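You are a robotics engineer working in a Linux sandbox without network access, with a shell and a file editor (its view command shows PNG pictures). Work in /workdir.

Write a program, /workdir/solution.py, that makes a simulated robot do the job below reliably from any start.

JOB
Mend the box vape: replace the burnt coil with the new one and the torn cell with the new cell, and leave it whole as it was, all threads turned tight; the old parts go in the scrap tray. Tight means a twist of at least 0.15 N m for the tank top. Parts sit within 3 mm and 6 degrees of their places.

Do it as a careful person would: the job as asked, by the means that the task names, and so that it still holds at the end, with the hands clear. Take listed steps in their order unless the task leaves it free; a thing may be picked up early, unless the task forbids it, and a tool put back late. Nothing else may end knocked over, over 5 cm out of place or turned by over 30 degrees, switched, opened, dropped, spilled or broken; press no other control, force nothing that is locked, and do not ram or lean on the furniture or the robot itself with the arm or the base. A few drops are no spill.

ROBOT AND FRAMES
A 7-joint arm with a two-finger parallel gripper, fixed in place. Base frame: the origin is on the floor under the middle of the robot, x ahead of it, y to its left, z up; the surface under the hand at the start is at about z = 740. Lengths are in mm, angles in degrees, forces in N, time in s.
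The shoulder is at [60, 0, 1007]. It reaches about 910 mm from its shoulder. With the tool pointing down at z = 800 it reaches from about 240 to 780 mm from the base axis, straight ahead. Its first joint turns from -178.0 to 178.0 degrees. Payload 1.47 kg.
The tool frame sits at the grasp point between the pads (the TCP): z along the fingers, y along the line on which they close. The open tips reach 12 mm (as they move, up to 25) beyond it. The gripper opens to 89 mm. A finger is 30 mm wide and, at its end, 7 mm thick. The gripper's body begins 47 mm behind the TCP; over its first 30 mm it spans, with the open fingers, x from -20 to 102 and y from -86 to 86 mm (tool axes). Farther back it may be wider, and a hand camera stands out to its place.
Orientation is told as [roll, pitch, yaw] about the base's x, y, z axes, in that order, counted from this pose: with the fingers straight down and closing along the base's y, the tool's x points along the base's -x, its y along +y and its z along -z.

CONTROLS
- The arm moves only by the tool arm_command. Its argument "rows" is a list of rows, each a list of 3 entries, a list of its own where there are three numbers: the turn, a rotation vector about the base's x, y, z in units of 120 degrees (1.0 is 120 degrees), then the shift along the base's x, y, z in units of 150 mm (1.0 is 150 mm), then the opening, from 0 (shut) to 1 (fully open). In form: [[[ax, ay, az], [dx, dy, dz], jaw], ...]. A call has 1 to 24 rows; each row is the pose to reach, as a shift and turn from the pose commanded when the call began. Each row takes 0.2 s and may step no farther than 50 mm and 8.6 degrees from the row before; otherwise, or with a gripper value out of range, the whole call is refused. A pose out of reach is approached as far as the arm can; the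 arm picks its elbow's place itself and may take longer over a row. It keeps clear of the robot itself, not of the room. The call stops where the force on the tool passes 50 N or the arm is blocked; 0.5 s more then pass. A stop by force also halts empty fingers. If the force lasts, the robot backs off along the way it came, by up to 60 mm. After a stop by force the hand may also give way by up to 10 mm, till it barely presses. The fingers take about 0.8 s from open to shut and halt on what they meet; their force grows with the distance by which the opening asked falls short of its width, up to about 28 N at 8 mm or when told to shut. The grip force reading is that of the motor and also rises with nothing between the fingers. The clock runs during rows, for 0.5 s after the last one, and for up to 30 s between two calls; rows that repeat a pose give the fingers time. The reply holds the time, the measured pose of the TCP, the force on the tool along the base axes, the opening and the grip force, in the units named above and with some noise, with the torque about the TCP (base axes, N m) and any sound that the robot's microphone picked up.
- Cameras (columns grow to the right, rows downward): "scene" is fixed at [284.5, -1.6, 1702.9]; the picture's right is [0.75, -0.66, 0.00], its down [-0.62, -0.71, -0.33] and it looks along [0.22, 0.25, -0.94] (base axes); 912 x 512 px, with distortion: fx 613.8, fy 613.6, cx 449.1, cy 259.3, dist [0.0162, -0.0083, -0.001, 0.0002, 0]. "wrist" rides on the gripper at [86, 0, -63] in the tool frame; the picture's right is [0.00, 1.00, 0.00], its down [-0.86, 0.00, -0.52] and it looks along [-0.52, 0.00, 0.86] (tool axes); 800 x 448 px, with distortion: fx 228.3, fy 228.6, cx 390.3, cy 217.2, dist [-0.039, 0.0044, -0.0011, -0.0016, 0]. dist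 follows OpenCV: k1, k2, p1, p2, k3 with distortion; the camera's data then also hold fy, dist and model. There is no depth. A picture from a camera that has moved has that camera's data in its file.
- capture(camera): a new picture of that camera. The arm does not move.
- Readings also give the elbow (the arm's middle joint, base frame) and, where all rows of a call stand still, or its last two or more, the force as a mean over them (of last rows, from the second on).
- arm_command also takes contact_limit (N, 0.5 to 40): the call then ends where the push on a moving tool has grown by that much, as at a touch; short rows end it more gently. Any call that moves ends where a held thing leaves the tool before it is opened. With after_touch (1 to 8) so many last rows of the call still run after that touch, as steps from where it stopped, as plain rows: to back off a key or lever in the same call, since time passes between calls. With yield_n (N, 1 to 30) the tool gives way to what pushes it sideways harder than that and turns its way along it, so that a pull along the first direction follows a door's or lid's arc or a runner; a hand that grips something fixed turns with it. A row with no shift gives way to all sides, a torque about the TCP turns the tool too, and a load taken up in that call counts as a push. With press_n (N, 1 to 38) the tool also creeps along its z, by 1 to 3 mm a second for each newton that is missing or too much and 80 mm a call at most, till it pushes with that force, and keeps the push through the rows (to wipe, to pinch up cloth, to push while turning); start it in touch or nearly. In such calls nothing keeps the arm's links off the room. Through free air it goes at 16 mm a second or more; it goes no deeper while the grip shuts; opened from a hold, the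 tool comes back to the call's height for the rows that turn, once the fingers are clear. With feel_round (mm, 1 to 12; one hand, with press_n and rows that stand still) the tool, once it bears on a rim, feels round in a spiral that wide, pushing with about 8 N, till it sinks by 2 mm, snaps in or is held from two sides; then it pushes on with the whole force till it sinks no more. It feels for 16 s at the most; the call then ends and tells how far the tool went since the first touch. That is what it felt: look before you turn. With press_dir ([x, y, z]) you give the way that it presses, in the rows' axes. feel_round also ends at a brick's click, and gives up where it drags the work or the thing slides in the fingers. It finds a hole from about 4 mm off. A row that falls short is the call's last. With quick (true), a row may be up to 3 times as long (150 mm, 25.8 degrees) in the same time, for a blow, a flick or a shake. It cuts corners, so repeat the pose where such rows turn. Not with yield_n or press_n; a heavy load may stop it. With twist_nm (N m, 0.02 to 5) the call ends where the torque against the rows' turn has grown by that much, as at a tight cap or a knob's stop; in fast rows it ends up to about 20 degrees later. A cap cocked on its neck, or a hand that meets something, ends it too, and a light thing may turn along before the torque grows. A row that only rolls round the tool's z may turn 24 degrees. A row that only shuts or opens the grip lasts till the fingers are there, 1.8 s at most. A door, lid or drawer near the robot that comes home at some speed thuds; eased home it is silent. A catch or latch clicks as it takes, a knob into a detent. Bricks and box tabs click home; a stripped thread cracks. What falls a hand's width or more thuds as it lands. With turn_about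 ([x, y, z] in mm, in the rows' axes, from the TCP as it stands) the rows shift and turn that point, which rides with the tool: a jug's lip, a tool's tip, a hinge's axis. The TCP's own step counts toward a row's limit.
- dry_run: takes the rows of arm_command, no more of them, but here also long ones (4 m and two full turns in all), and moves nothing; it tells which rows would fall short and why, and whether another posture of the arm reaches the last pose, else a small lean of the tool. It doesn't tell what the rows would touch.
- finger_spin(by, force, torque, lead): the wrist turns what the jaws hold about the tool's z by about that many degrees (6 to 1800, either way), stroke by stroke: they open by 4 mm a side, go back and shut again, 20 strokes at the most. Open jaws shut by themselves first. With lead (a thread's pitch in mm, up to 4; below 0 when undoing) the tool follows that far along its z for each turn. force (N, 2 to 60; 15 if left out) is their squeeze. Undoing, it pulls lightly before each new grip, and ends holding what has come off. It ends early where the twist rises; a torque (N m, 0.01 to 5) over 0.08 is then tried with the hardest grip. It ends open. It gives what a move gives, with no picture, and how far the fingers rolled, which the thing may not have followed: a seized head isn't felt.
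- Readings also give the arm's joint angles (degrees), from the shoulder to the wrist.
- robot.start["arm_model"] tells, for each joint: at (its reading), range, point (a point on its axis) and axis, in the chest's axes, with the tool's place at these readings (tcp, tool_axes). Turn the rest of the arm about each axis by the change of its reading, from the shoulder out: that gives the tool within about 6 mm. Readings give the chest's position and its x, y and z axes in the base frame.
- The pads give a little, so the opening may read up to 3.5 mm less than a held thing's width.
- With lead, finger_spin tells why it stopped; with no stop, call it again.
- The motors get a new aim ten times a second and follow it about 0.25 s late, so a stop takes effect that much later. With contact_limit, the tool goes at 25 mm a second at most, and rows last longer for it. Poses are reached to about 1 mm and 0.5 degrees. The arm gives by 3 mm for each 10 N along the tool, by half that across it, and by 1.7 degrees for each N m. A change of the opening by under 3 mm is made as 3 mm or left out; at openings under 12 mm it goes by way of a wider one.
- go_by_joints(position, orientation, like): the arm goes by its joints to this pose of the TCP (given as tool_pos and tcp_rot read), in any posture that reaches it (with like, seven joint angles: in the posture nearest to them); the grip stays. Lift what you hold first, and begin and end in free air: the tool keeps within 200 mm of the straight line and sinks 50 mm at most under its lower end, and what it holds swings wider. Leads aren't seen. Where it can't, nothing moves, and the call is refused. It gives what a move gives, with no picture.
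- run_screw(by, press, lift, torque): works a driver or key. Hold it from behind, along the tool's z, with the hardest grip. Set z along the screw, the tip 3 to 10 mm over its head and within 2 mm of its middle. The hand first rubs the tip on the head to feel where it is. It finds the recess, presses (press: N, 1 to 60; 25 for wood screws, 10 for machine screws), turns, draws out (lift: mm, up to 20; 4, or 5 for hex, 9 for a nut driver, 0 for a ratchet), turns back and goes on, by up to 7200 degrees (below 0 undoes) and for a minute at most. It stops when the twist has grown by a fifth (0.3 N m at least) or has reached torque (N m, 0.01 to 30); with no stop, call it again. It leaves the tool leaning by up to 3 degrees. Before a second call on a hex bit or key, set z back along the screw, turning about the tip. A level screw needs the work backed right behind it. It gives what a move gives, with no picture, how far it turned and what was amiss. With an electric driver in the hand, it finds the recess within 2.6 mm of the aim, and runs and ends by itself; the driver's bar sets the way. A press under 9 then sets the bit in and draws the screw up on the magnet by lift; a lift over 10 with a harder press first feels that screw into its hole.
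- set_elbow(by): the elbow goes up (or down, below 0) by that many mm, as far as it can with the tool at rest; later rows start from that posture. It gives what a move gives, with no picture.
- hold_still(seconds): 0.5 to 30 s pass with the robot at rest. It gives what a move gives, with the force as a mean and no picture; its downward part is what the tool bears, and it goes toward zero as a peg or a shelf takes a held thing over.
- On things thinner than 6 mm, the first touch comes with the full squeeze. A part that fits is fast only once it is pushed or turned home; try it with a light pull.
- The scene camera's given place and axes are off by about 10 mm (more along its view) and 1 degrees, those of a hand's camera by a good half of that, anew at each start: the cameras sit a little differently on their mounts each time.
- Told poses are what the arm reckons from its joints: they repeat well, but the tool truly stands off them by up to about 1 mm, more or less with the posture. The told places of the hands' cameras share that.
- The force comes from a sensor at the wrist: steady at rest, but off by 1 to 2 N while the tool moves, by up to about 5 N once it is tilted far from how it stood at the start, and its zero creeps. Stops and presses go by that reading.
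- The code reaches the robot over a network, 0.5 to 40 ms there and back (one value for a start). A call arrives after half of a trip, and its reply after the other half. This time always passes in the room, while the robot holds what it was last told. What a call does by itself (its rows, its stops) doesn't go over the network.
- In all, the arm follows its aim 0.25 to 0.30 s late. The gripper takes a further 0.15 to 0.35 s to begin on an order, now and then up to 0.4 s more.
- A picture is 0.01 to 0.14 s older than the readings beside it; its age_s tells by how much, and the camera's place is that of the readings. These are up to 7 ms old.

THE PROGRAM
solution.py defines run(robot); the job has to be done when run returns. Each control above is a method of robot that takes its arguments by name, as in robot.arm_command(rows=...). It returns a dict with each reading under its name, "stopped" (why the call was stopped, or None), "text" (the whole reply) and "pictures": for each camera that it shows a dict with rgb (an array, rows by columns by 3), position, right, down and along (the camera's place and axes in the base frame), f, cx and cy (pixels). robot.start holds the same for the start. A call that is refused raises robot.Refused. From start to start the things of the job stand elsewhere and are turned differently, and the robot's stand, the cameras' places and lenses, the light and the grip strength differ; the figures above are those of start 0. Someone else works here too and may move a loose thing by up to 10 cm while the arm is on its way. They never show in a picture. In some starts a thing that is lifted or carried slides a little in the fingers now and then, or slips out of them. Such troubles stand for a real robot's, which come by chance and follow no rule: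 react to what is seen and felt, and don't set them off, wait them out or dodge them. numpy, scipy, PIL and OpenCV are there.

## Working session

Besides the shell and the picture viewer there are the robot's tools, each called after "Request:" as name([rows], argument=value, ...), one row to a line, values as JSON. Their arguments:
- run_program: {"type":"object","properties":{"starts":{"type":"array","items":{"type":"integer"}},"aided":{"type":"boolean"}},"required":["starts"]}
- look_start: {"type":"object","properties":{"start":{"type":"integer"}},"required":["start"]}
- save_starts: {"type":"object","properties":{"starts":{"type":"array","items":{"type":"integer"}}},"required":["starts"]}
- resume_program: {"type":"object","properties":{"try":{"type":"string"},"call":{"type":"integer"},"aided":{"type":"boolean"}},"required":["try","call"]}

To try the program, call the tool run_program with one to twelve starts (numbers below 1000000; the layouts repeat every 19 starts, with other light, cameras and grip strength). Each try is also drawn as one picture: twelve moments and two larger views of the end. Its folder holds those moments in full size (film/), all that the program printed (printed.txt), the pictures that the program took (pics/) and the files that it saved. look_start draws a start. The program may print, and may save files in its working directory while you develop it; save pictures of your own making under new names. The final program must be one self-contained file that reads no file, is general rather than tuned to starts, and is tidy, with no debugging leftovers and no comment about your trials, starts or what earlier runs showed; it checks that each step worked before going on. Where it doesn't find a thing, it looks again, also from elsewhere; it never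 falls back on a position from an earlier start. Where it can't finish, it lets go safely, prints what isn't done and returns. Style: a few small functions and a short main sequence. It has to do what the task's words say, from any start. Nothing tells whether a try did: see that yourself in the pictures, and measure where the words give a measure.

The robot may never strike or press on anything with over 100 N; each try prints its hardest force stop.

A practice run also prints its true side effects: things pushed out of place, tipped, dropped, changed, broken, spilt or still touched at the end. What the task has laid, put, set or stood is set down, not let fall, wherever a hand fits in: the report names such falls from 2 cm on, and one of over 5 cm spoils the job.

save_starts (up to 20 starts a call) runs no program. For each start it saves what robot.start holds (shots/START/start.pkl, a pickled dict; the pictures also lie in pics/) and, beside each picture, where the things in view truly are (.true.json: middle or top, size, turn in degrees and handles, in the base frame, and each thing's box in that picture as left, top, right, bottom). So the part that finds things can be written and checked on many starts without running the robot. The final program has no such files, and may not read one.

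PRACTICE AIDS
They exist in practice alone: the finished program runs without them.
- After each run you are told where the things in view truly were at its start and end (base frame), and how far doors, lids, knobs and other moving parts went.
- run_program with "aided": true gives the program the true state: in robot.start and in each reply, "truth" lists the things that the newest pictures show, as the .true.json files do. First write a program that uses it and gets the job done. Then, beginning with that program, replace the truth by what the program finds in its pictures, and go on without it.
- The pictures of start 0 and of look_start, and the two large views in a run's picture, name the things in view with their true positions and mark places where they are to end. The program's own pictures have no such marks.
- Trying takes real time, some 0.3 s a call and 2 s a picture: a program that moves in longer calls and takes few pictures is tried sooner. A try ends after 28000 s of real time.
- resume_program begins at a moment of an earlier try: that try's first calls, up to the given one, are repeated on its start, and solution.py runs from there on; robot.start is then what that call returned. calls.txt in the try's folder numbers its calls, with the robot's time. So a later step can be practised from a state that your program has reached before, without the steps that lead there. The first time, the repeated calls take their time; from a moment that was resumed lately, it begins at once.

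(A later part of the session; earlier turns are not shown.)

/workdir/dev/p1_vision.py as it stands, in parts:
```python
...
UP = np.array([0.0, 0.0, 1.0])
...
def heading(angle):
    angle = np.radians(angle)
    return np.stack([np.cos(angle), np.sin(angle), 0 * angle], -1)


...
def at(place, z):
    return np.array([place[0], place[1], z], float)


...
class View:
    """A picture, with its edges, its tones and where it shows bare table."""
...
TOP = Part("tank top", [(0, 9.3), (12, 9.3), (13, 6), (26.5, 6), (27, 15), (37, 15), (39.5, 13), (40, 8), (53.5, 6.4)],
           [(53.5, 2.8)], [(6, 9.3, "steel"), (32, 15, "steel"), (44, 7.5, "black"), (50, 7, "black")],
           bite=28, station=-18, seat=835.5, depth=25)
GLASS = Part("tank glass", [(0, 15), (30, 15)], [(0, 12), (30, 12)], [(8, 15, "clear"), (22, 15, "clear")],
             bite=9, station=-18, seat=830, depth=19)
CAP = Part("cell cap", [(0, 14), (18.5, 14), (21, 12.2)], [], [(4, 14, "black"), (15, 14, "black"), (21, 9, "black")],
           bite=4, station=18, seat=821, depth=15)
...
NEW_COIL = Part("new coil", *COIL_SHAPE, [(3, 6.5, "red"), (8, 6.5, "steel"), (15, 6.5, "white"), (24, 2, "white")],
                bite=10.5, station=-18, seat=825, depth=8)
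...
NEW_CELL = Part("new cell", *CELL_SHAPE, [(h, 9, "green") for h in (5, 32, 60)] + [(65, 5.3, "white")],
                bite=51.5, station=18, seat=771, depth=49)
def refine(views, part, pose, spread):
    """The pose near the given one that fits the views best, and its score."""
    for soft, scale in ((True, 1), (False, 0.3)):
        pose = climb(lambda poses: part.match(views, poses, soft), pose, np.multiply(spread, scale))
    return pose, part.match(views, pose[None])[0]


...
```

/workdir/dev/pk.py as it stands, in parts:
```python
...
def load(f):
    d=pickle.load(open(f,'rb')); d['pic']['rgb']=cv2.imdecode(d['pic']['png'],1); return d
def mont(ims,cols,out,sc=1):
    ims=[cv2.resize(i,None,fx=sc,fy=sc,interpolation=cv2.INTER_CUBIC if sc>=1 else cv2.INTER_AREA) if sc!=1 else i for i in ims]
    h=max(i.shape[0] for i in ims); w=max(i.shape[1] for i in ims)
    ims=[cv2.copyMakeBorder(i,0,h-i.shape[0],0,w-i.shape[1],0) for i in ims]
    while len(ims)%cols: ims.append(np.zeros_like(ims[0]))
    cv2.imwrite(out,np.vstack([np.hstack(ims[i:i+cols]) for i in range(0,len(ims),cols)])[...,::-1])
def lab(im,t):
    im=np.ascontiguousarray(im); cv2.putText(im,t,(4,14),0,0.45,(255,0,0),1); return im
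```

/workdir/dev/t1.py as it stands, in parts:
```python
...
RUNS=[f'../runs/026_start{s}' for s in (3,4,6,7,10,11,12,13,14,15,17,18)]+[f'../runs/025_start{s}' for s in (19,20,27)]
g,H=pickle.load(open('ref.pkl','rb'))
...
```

```bash
cd /workdir; cat dev/t1.py dev/t2.py dev/pk.py; ls runs/026_start3 runs/026_start3/* | head -150
```

```text
from p1_vision import *; from pk import *; import time,json
RUNS=[f'../runs/026_start{s}' for s in (3,4,6,7,10,11,12,13,14,15,17,18)]+[f'../runs/025_start{s}' for s in (19,20,27)]
g,H=pickle.load(open('ref.pkl','rb'))
np.set_printoptions(suppress=True,linewidth=200)
if __name__=='__main__':
    E=[]
    for s in range(0):
        st=pickle.load(open(f'../shots/{s}/start.pkl','rb')); v=View(st['pictures']['scene']); p=sight_stand(v,np.zeros(3),840)
        t=json.load(open(glob.glob(f'../shots/{s}/pics/*scene.true.json')[0])); t=t if isinstance(t,list) else t.get('things',t)
        c=[x for x in t if x['name'] in('cell cap','tank top','box vape')]
        E.append(-1 if p is None else round(min(apart(p,np.array(x['centre'])) for x in c)) if c else -2)
    print(E)
    for r in RUNS:
        D=[load(f) for f in sorted(glob.glob(r+'/v*_survey.pkl'))]; t0=time.time(); V=[View(d['pic']) for d in D]
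        hi=glob.glob(r+'/v*_high.pkl'); p=sight_stand(View(load(hi[0])['pic']),H[r]+25,200) if hi else H[r][:3]
        f,m,s=fit_vape(V,p); print(r[-8:],H[r][:3].round(),(np.r_[f,m]-H[r]).round(2),round(s,3),round(time.time()-t0,1))
from t1 import *
ims=[]
for r in RUNS:
    D=[load(f) for f in sorted(glob.glob(r+'/v*_survey.pkl'))]; V=[View(d['pic'],H[r][3:]) for d in D]; t0=time.time(); M=Map(V,H[r]); T=D[-1]['truth']
    im=cv2.applyColorMap((M.heights.clip(0,150)*1.7).astype(np.uint8),cv2.COLORMAP_TURBO)[...,::-1].copy(); im[M.bare]=128; im[M.tray&(M.heights!=4)]=(255,255,0)
    ims.append(lab(cv2.resize(im[::-1,::-1],None,fx=1.8,fy=1.8,interpolation=cv2.INTER_NEAREST),r[-7:]))
    P=M.places(H[r],360); P=P[apart(P,H[r])>45]; o=f'{r[-7:]} {len(P)}'
    for part in (NEW_COIL,NEW_CELL)+((OLD_COIL,OLD_CELL,CAP,GLASS,TOP) if len(ims)<=6 else ()):
        p,s=search(V,part,P); c=np.array(T[part.name]['centre']) if part.name in T else np.zeros(3)
        o+=f' | {part.name} {s:.2f} '+(f'{(p[:3]-c).round(1)} {p[4]:.0f} d{apart(c,H[r]):.0f}' if 'new' in part.name else f'{(p[:2]-H[r][:2]).round()}')
    print(o,round(time.time()-t0),flush=True)
mont(ims,5,'/tmp/a.png')
import pickle,glob,cv2,numpy as np
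def load(f):
    d=pickle.load(open(f,'rb')); d['pic']['rgb']=cv2.imdecode(d['pic']['png'],1); return d
def mont(ims,cols,out,sc=1):
    ims=[cv2.resize(i,None,fx=sc,fy=sc,interpolation=cv2.INTER_CUBIC if sc>=1 else cv2.INTER_AREA) if sc!=1 else i for i in ims]
    h=max(i.shape[0] for i in ims); w=max(i.shape[1] for i in ims)
    ims=[cv2.copyMakeBorder(i,0,h-i.shape[0],0,w-i.shape[1],0) for i in ims]
    while len(ims)%cols: ims.append(np.zeros_like(ims[0]))
    cv2.imwrite(out,np.vstack([np.hstack(ims[i:i+cols]) for i in range(0,len(ims),cols)])[...,::-1])
def lab(im,t):
    im=np.ascontiguousarray(im); cv2.putText(im,t,(4,14),0,0.45,(255,0,0),1); return im
runs/026_start3/calls.txt
runs/026_start3/film.png
runs/026_start3/printed.txt
runs/026_start3/solution.py
runs/026_start3/trace.pkl
runs/026_start3/v000_scene.pkl
runs/026_start3/v001_high.pkl
runs/026_start3/v002_survey.pkl
runs/026_start3/v003_survey.pkl
runs/026_start3/v004_survey.pkl
runs/026_start3/v005_survey.pkl
runs/026_start3/v006_on_tank_top.pkl
runs/026_start3/v007_gripped_tank_top.pkl
runs/026_start3/v008_carry_tank_top.pkl
runs/026_start3/v009_left_tank_top.pkl
runs/026_start3/v010_on_tank_glass.pkl
runs/026_start3/v011_gripped_tank_glass.pkl
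runs/026_start3/v012_carry_tank_glass.pkl
runs/026_start3/v013_left_tank_glass.pkl
runs/026_start3/v014_on_burnt_coil.pkl
runs/026_start3/v015_gripped_burnt_coil.pkl
runs/026_start3/v016_carry_burnt_coil.pkl
runs/026_start3/v017_left_burnt_coil.pkl
runs/026_start3/v018_far_new_coil.pkl
runs/026_start3/v019_hover_new_coil.pkl
runs/026_start3/v020_around_new_coil.pkl
runs/026_start3/v021_gripped_new_coil.pkl
runs/026_start3/v022_carry_new_coil.pkl
runs/026_start3/v023_entry_new_coil.pkl
runs/026_start3/v024_seated_coil.pkl
runs/026_start3/v025_far_tank_glass.pkl
runs/026_start3/v026_hover_tank_glass.pkl
runs/026_start3/v027_around_tank_glass.pkl
runs/026_start3/v028_gripped_tank_glass.pkl
runs/026_start3/v029_carry_tank_glass.pkl
runs/026_start3/v030_entry_tank_glass.pkl
runs/026_start3/v031_seated_glass.pkl
runs/026_start3/v032_far_tank_top.pkl
runs/026_start3/v033_hover_tank_top.pkl
runs/026_start3/v034_around_tank_top.pkl
runs/026_start3/v035_gripped_tank_top.pkl
runs/026_start3/v036_carry_tank_top.pkl
runs/026_start3/v037_entry_tank_top.pkl
runs/026_start3/v038_on_cell_cap.pkl
runs/026_start3/v039_gripped_cell_cap.pkl
runs/026_start3/v040_carry_cell_cap.pkl
runs/026_start3/v041_left_cell_cap.pkl
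runs/026_start3/v042_on_torn_cell.pkl
runs/026_start3/v043_gripped_torn_cell.pkl
runs/026_start3/v044_carry_torn_cell.pkl
runs/026_start3/v045_left_torn_cell.pkl
runs/026_start3/v046_far_new_cell.pkl
runs/026_start3/v047_hover_new_cell.pkl
runs/026_start3/v048_around_new_cell.pkl
runs/026_start3/v049_gripped_new_cell.pkl
runs/026_start3/v050_carry_new_cell.pkl
runs/026_start3/v051_entry_new_cell.pkl
runs/026_start3/v052_seated_cell.pkl
runs/026_start3/v053_far_cell_cap.pkl
runs/026_start3/v054_hover_cell_cap.pkl
runs/026_start3/v055_around_cell_cap.pkl
runs/026_start3/v056_gripped_cell_cap.pkl
runs/026_start3/v057_carry_cell_cap.pkl
runs/026_start3/v058_entry_cell_cap.pkl
runs/026_start3/v059_cap_loose.pkl
runs/026_start3/v060_end.pkl

runs/026_start3:
calls.txt
film
film.png
pics
printed.txt
solution.py
trace.pkl
v000_scene.pkl
v001_high.pkl
v002_survey.pkl
v003_survey.pkl
v004_survey.pkl
v005_survey.pkl
v006_on_tank_top.pkl
v007_gripped_tank_top.pkl
v008_carry_tank_top.pkl
v009_left_tank_top.pkl
v010_on_tank_glass.pkl
v011_gripped_tank_glass.pkl
v012_carry_tank_glass.pkl
v013_left_tank_glass.pkl
v014_on_burnt_coil.pkl
v015_gripped_burnt_coil.pkl
v016_carry_burnt_coil.pkl
v017_left_burnt_coil.pkl
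v018_far_new_coil.pkl
v019_hover_new_coil.pkl
v020_around_new_coil.pkl
v021_gripped_new_coil.pkl
v022_carry_new_coil.pkl
v023_entry_new_coil.pkl
v024_seated_coil.pkl
v025_far_tank_glass.pkl
v026_hover_tank_glass.pkl
v027_around_tank_glass.pkl
v028_gripped_tank_glass.pkl
v029_carry_tank_glass.pkl
v030_entry_tank_glass.pkl
v031_seated_glass.pkl
v032_far_tank_top.pkl
v033_hover_tank_top.pkl
v034_around_tank_top.pkl
v035_gripped_tank_top.pkl
v036_carry_tank_top.pkl
v037_entry_tank_top.pkl
v038_on_cell_cap.pkl
v039_gripped_cell_cap.pkl
v040_carry_cell_cap.pkl
v041_left_cell_cap.pkl
v042_on_torn_cell.pkl
v043_gripped_torn_cell.pkl
v044_carry_torn_cell.pkl
v045_left_torn_cell.pkl
v046_far_new_cell.pkl
v047_hover_new_cell.pkl
v048_around_new_cell.pkl
v049_gripped_new_cell.pkl
v050_carry_new_cell.pkl
v051_entry_new_cell.pkl
v052_seated_cell.pkl
v053_far_cell_cap.pkl
v054_hover_cell_cap.pkl
v055_around_cell_cap.pkl
v056_gripped_cell_cap.pkl
v057_carry_cell_cap.pkl
v058_entry_cell_cap.pkl
v059_cap_loose.pkl
v060_end.pkl

runs/026_start3/film:
00_0s.png
01_19s.png
02_38s.png
03_62s.png
04_86s.png
05_105s.png
06_133s.png
07_157s.png
08_198s.png
09_250s.png
10_295s.png
11_360s.png
```

View /workdir/start0/pics/000_scene.png

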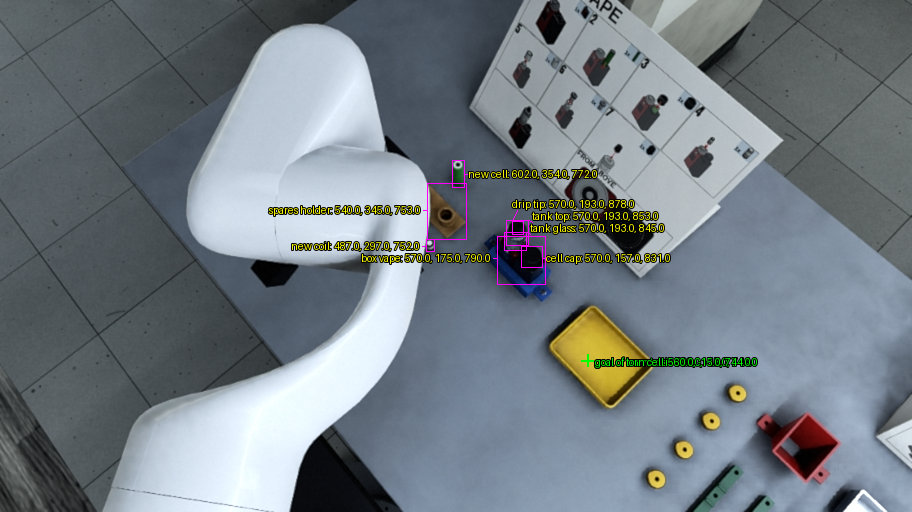

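```bash
cd /workdir/dev; nproc; free -g; python -c "
from pk import *
r='../runs/026_start3/'
fs=['v002_survey','v004_survey','v018_far_new_coil','v019_hover_new_coil','v026_hover_tank_glass','v047_hover_new_cell']
mont([lab(load(r+f+'.pkl')['pic']['rgb'][::-1,::-1],f) for f in fs],2,'/tmp/a.png')
"
```

```text
2
               total        used        free      shared  buff/cache   available
Mem:               3           0           3           0           0           3
Swap:              0           0           0
```

View /tmp/a.png

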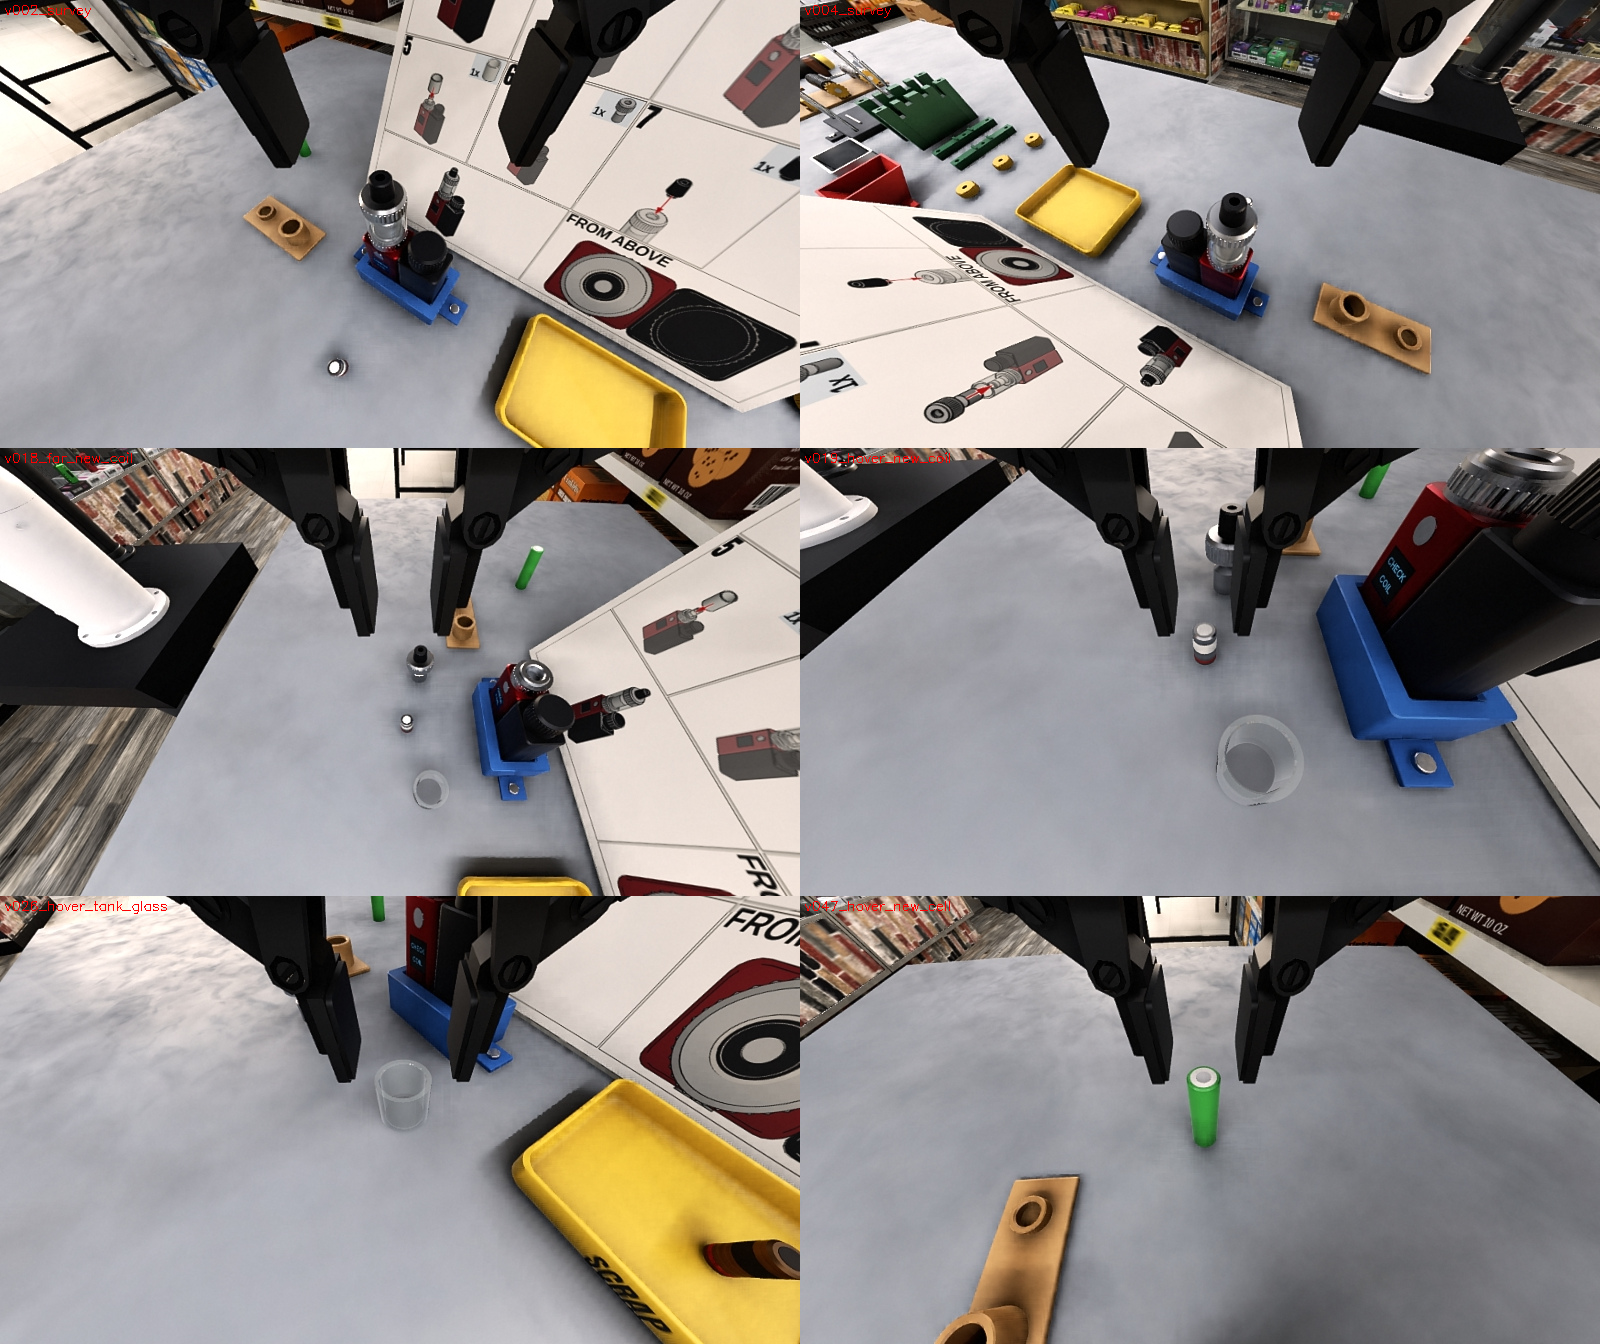

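```bash
cd /workdir/dev; python -c "
import json,glob,numpy as np
t=json.load(open(glob.glob('../shots/0/pics/*scene.true.json')[0]))
t=t if isinstance(t,list) else t.get('things',t)
for x in t:
    if any(k in x['name'] for k in ('scrap','goal','leaflet','holder','torn')): print(x)
print([x['name'] for x in t])
for s in range(19):
    T={}
    for k in (s,s+19):
      for f in glob.glob(f'../shots/{k}/pics/*.true.json'):
        t=json.load(open(f)); t=t if isinstance(t,list) else t.get('things',t)
        T.update({x['name']:x for x in t})
    c=np.array(T['box vape']['centre'][:2]) if 'box vape' in T else np.zeros(2)
    print(s,c,T.get('box vape',{}).get('yaw'),*[f'{n}: {np.array(T[n][\"centre\"][:2])} d{np.linalg.norm(T[n][\"centre\"][:2]-c):.0f}' for n in ('scrap tray','new coil','new cell') if n in T])
"; cat ../runs/026_start3/printed.txt | tail -30
```

```text
{'name': 'scrap', 'top': [560.0, -15.0, 744.0], 'size': [124.0, 94.0], 'yaw': -90.0}
{'name': 'spares holder', 'centre': [540.0, 345.0, 753.0], 'size': [110.0, 45.0, 27.0], 'yaw': -90.0, 'tilt': 0, 'foot_top_z': [740.0, 767.0], 'box': [427, 183, 466, 239]}
['new coil', 'tank glass', 'new cell', 'tank top', 'drip tip', 'cell cap', 'scrap', 'box vape', 'spares holder']
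0 [570. 175.] -90.0 scrap tray: [560. -15.] d190 new coil: [487. 297.] d148 new cell: [602. 354.] d182
1 [670.  75.] -90.0 new coil: [610. 147.] d94 new cell: [724. 302.] d233
2 [570. 175.] -90.0 scrap tray: [560. -15.] d190 new coil: [617. 287.] d121 new cell: [701. 387.] d249
3 [ 620. -175.] -90.0 new coil: [ 516. -172.] d104 new cell: [701.  76.] d264
4 [620. 125.] -90.0 scrap tray: [610. -65.] d190 new coil: [519. 346.] d243 new cell: [507. 274.] d187
5 [620. 175.] -90.0 scrap tray: [610. -15.] d190 new coil: [467. 354.] d235 new cell: [701. 294.] d144
6 [570.  75.] -90.0 scrap tray: [ 560. -115.] d190 new coil: [455. 169.] d149 new cell: [523. -12.] d99
7 [570.  75.] -90.0 scrap tray: [488.  99.] d85 new coil: [394. 144.] d189 new cell: [507. -82.] d169
8 [0. 0.] None new coil: [384. 596.] d709 new cell: [482. 371.] d608
9 [620. 275.] -90.0 scrap tray: [610.  85.] d190 new coil: [433. 336.] d197 new cell: [643. 353.] d81
10 [670. 175.] -90.0 scrap tray: [660. -15.] d190 new coil: [657. 270.] d96 new cell: [562. 289.] d157
11 [0. 0.] None scrap tray: [610. 135.] d625 new coil: [496. 170.] d524 new cell: [565. 388.] d685
12 [570.  75.] -90.0 new coil: [648. 353.] d289 new cell: [426. 110.] d148
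13 [570. 125.] -90.0 scrap tray: [560. -65.] d190 new coil: [508.  71.] d82 new cell: [497. 449.] d332
14 [570. 225.] -90.0 scrap tray: [560.  35.] d190 new coil: [624. 295.] d88 new cell: [489. 555.] d340
15 [620. 175.] -90.0 scrap tray: [610. -15.] d190 new coil: [514. 380.] d231 new cell: [597. 434.] d260
16 [570. 275.] -90.0 scrap tray: [560.  85.] d190 new coil: [620. 344.] d85 new cell: [417. 335.] d164
17 [0. 0.] None new coil: [325. 446.] d552 new cell: [284. 513.] d586
18 [570.  75.] -90.0 new coil: [397. 248.] d245 new cell: [501.  22.] d87
yaw 69.0 clear 14.8
seat tank top
  probe 0 0 0.7
  tight 1120.5 5 0.3
take cell cap
   #225 t=256.0 MOVED new coil [620.0, -157.0, 837.0] -> [625.0, -157.0, 838.0] tilt 4 yaw -52.0 -56.0 w 27.5 tcp [ 625.5 -192.6  850.1]
   #225 t=256.0 MOVED tank glass [620.0, -158.0, 845.0] -> [625.0, -157.0, 846.0] tilt 4 yaw -89.0 -89.0 w 27.5 tcp [ 625.5 -192.6  850.1]
   #225 t=256.0 MOVED tank top [620.0, -157.0, 853.0] -> [626.0, -157.0, 854.0] tilt 4 yaw -151.0 -150.0 w 27.5 tcp [ 625.5 -192.6  850.1]
   #234 t=262.6 heard: pop
  pop 5 [-8.5  0.5 -4.6]
   #235 t=264.1 MOVED tank top [626.0, -157.0, 854.0] -> [621.0, -157.0, 853.0] tilt 1 yaw -150.0 -150.0 w 27.5 tcp [ 622.4 -191.9  859.1]
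   #236 t=265.6 MOVED new coil [625.0, -157.0, 838.0] -> [620.0, -157.0, 837.0] tilt 0 yaw -56.0 -56.0 w 27.5 tcp [ 619.6 -193.7  880. ]
   #236 t=265.6 MOVED tank glass [625.0, -157.0, 846.0] -> [619.0, -157.0, 845.0] tilt 0 yaw -89.0 -89.0 w 27.5 tcp [ 619.6 -193.7  880. ]
put cell cap [ 540. -165.]
yaw 13.0 clear 14.2
  touch -0.10000000000002274
take torn cell
put torn cell [ 610. -343.]
yaw 91.0 clear 15.0
  touch 0.10000000000002274
pick new cell
yaw 86.0 clear 15.0
seat new cell
  probe 0 0 0.3
pick cell cap
yaw 13.0 clear 13.3
seat cell cap
  probe 0 0 0.9
   #319 t=355.6 heard: snap
  press [-2.   0.7 13.4] [ 622.  -193.2  865.4]
```

```bash
cd /workdir/dev; cat > t3.py <<'E'
from t1 import *
import sys
PARTS={p.name.replace(' ','_'):p for p in (NEW_COIL,NEW_CELL,GLASS,TOP,CAP)}
rs=np.random.default_rng(1)
for tag in ('hover','far'):
  for n,part in PARTS.items():
    o=[]
    for r in RUNS:
        for f in sorted(glob.glob(r+f'/v*_{tag}_{n}.pkl'))[-1:]:
            d=load(f); v=View(d['pic'],H[r][3:]); t=d['truth'][part.name]; c=np.array(t['centre'],float)
            if t['tilt']>20: continue
            z=(745 if t['foot_top_z'][0]>743 else 740)+part.height/2
            p,s=refine([v],part,np.r_[c[:2]+rs.normal(size=2)*1.5,z,0,90],[2.5,2.5,0,0,0])
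            u=heading(d['rot'][2]); e=at(p,0)-at(c,0)
            o.append((e@u,e@np.cross(UP,u),s))
    o=np.array(o); print(tag,n,len(o),'mean',o.mean(0).round(2),'sd',o.std(0).round(2),'max',abs(o[:,:2]).max(0).round(1),'scores',np.sort(o[:,2]).round(2))
E
python t3.py
```

```text
hover new_coil 14 mean [-0.34 -0.15  0.6 ] sd [0.68 0.36 0.08] max [2.7 1.1] scores [0.46 0.47 0.52 0.55 0.55 0.57 0.61 0.65 0.65 0.66 0.66 0.68 0.68 0.69]
hover new_cell 13 mean [-0.35  0.04  0.64] sd [0.56 0.4  0.03] max [1.9 1. ] scores [0.57 0.58 0.62 0.63 0.64 0.65 0.66 0.66 0.66 0.66 0.67 0.67 0.67]
hover tank_glass 13 mean [-0.83 -0.07  0.68] sd [0.29 0.33 0.06] max [1.3 0.6] scores [0.53 0.6  0.63 0.64 0.65 0.7  0.7  0.71 0.71 0.72 0.72 0.74 0.74]
hover tank_top 13 mean [-0.22 -0.07  0.49] sd [0.55 0.39 0.02] max [1.4 1.1] scores [0.43 0.47 0.47 0.48 0.48 0.49 0.49 0.5  0.5  0.5  0.5  0.53 0.53]
hover cell_cap 11 mean [-0.23 -0.06  0.63] sd [0.82 0.46 0.04] max [2.4 1.3] scores [0.54 0.59 0.62 0.62 0.63 0.63 0.63 0.65 0.66 0.68 0.68]
far new_coil 14 mean [-0.14 -0.18  0.42] sd [0.7  0.43 0.03] max [2.  0.8] scores [0.37 0.38 0.39 0.4  0.4  0.41 0.42 0.43 0.43 0.43 0.43 0.45 0.45 0.46]
far new_cell 13 mean [0.22 0.05 0.54] sd [0.6  0.63 0.03] max [1.3 1.2] scores [0.51 0.52 0.53 0.53 0.54 0.54 0.54 0.54 0.55 0.55 0.55 0.56 0.64]
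far tank_glass 13 mean [0.15 1.77 0.58] sd [1.02 2.06 0.05] max [2. 4.] scores [0.5  0.51 0.54 0.55 0.56 0.56 0.57 0.58 0.59 0.61 0.63 0.66 0.68]
far tank_top 13 mean [-0.14 -0.03  0.54] sd [0.54 0.42 0.05] max [1.1 0.6] scores [0.45 0.46 0.5  0.52 0.52 0.52 0.54 0.55 0.56 0.56 0.57 0.59 0.67]
far cell_cap 11 mean [ 0.28 -0.09  0.63] sd [0.64 0.52 0.04] max [1.4 1.2] scores [0.58 0.59 0.6  0.61 0.61 0.64 0.64 0.65 0.67 0.68 0.69]
```

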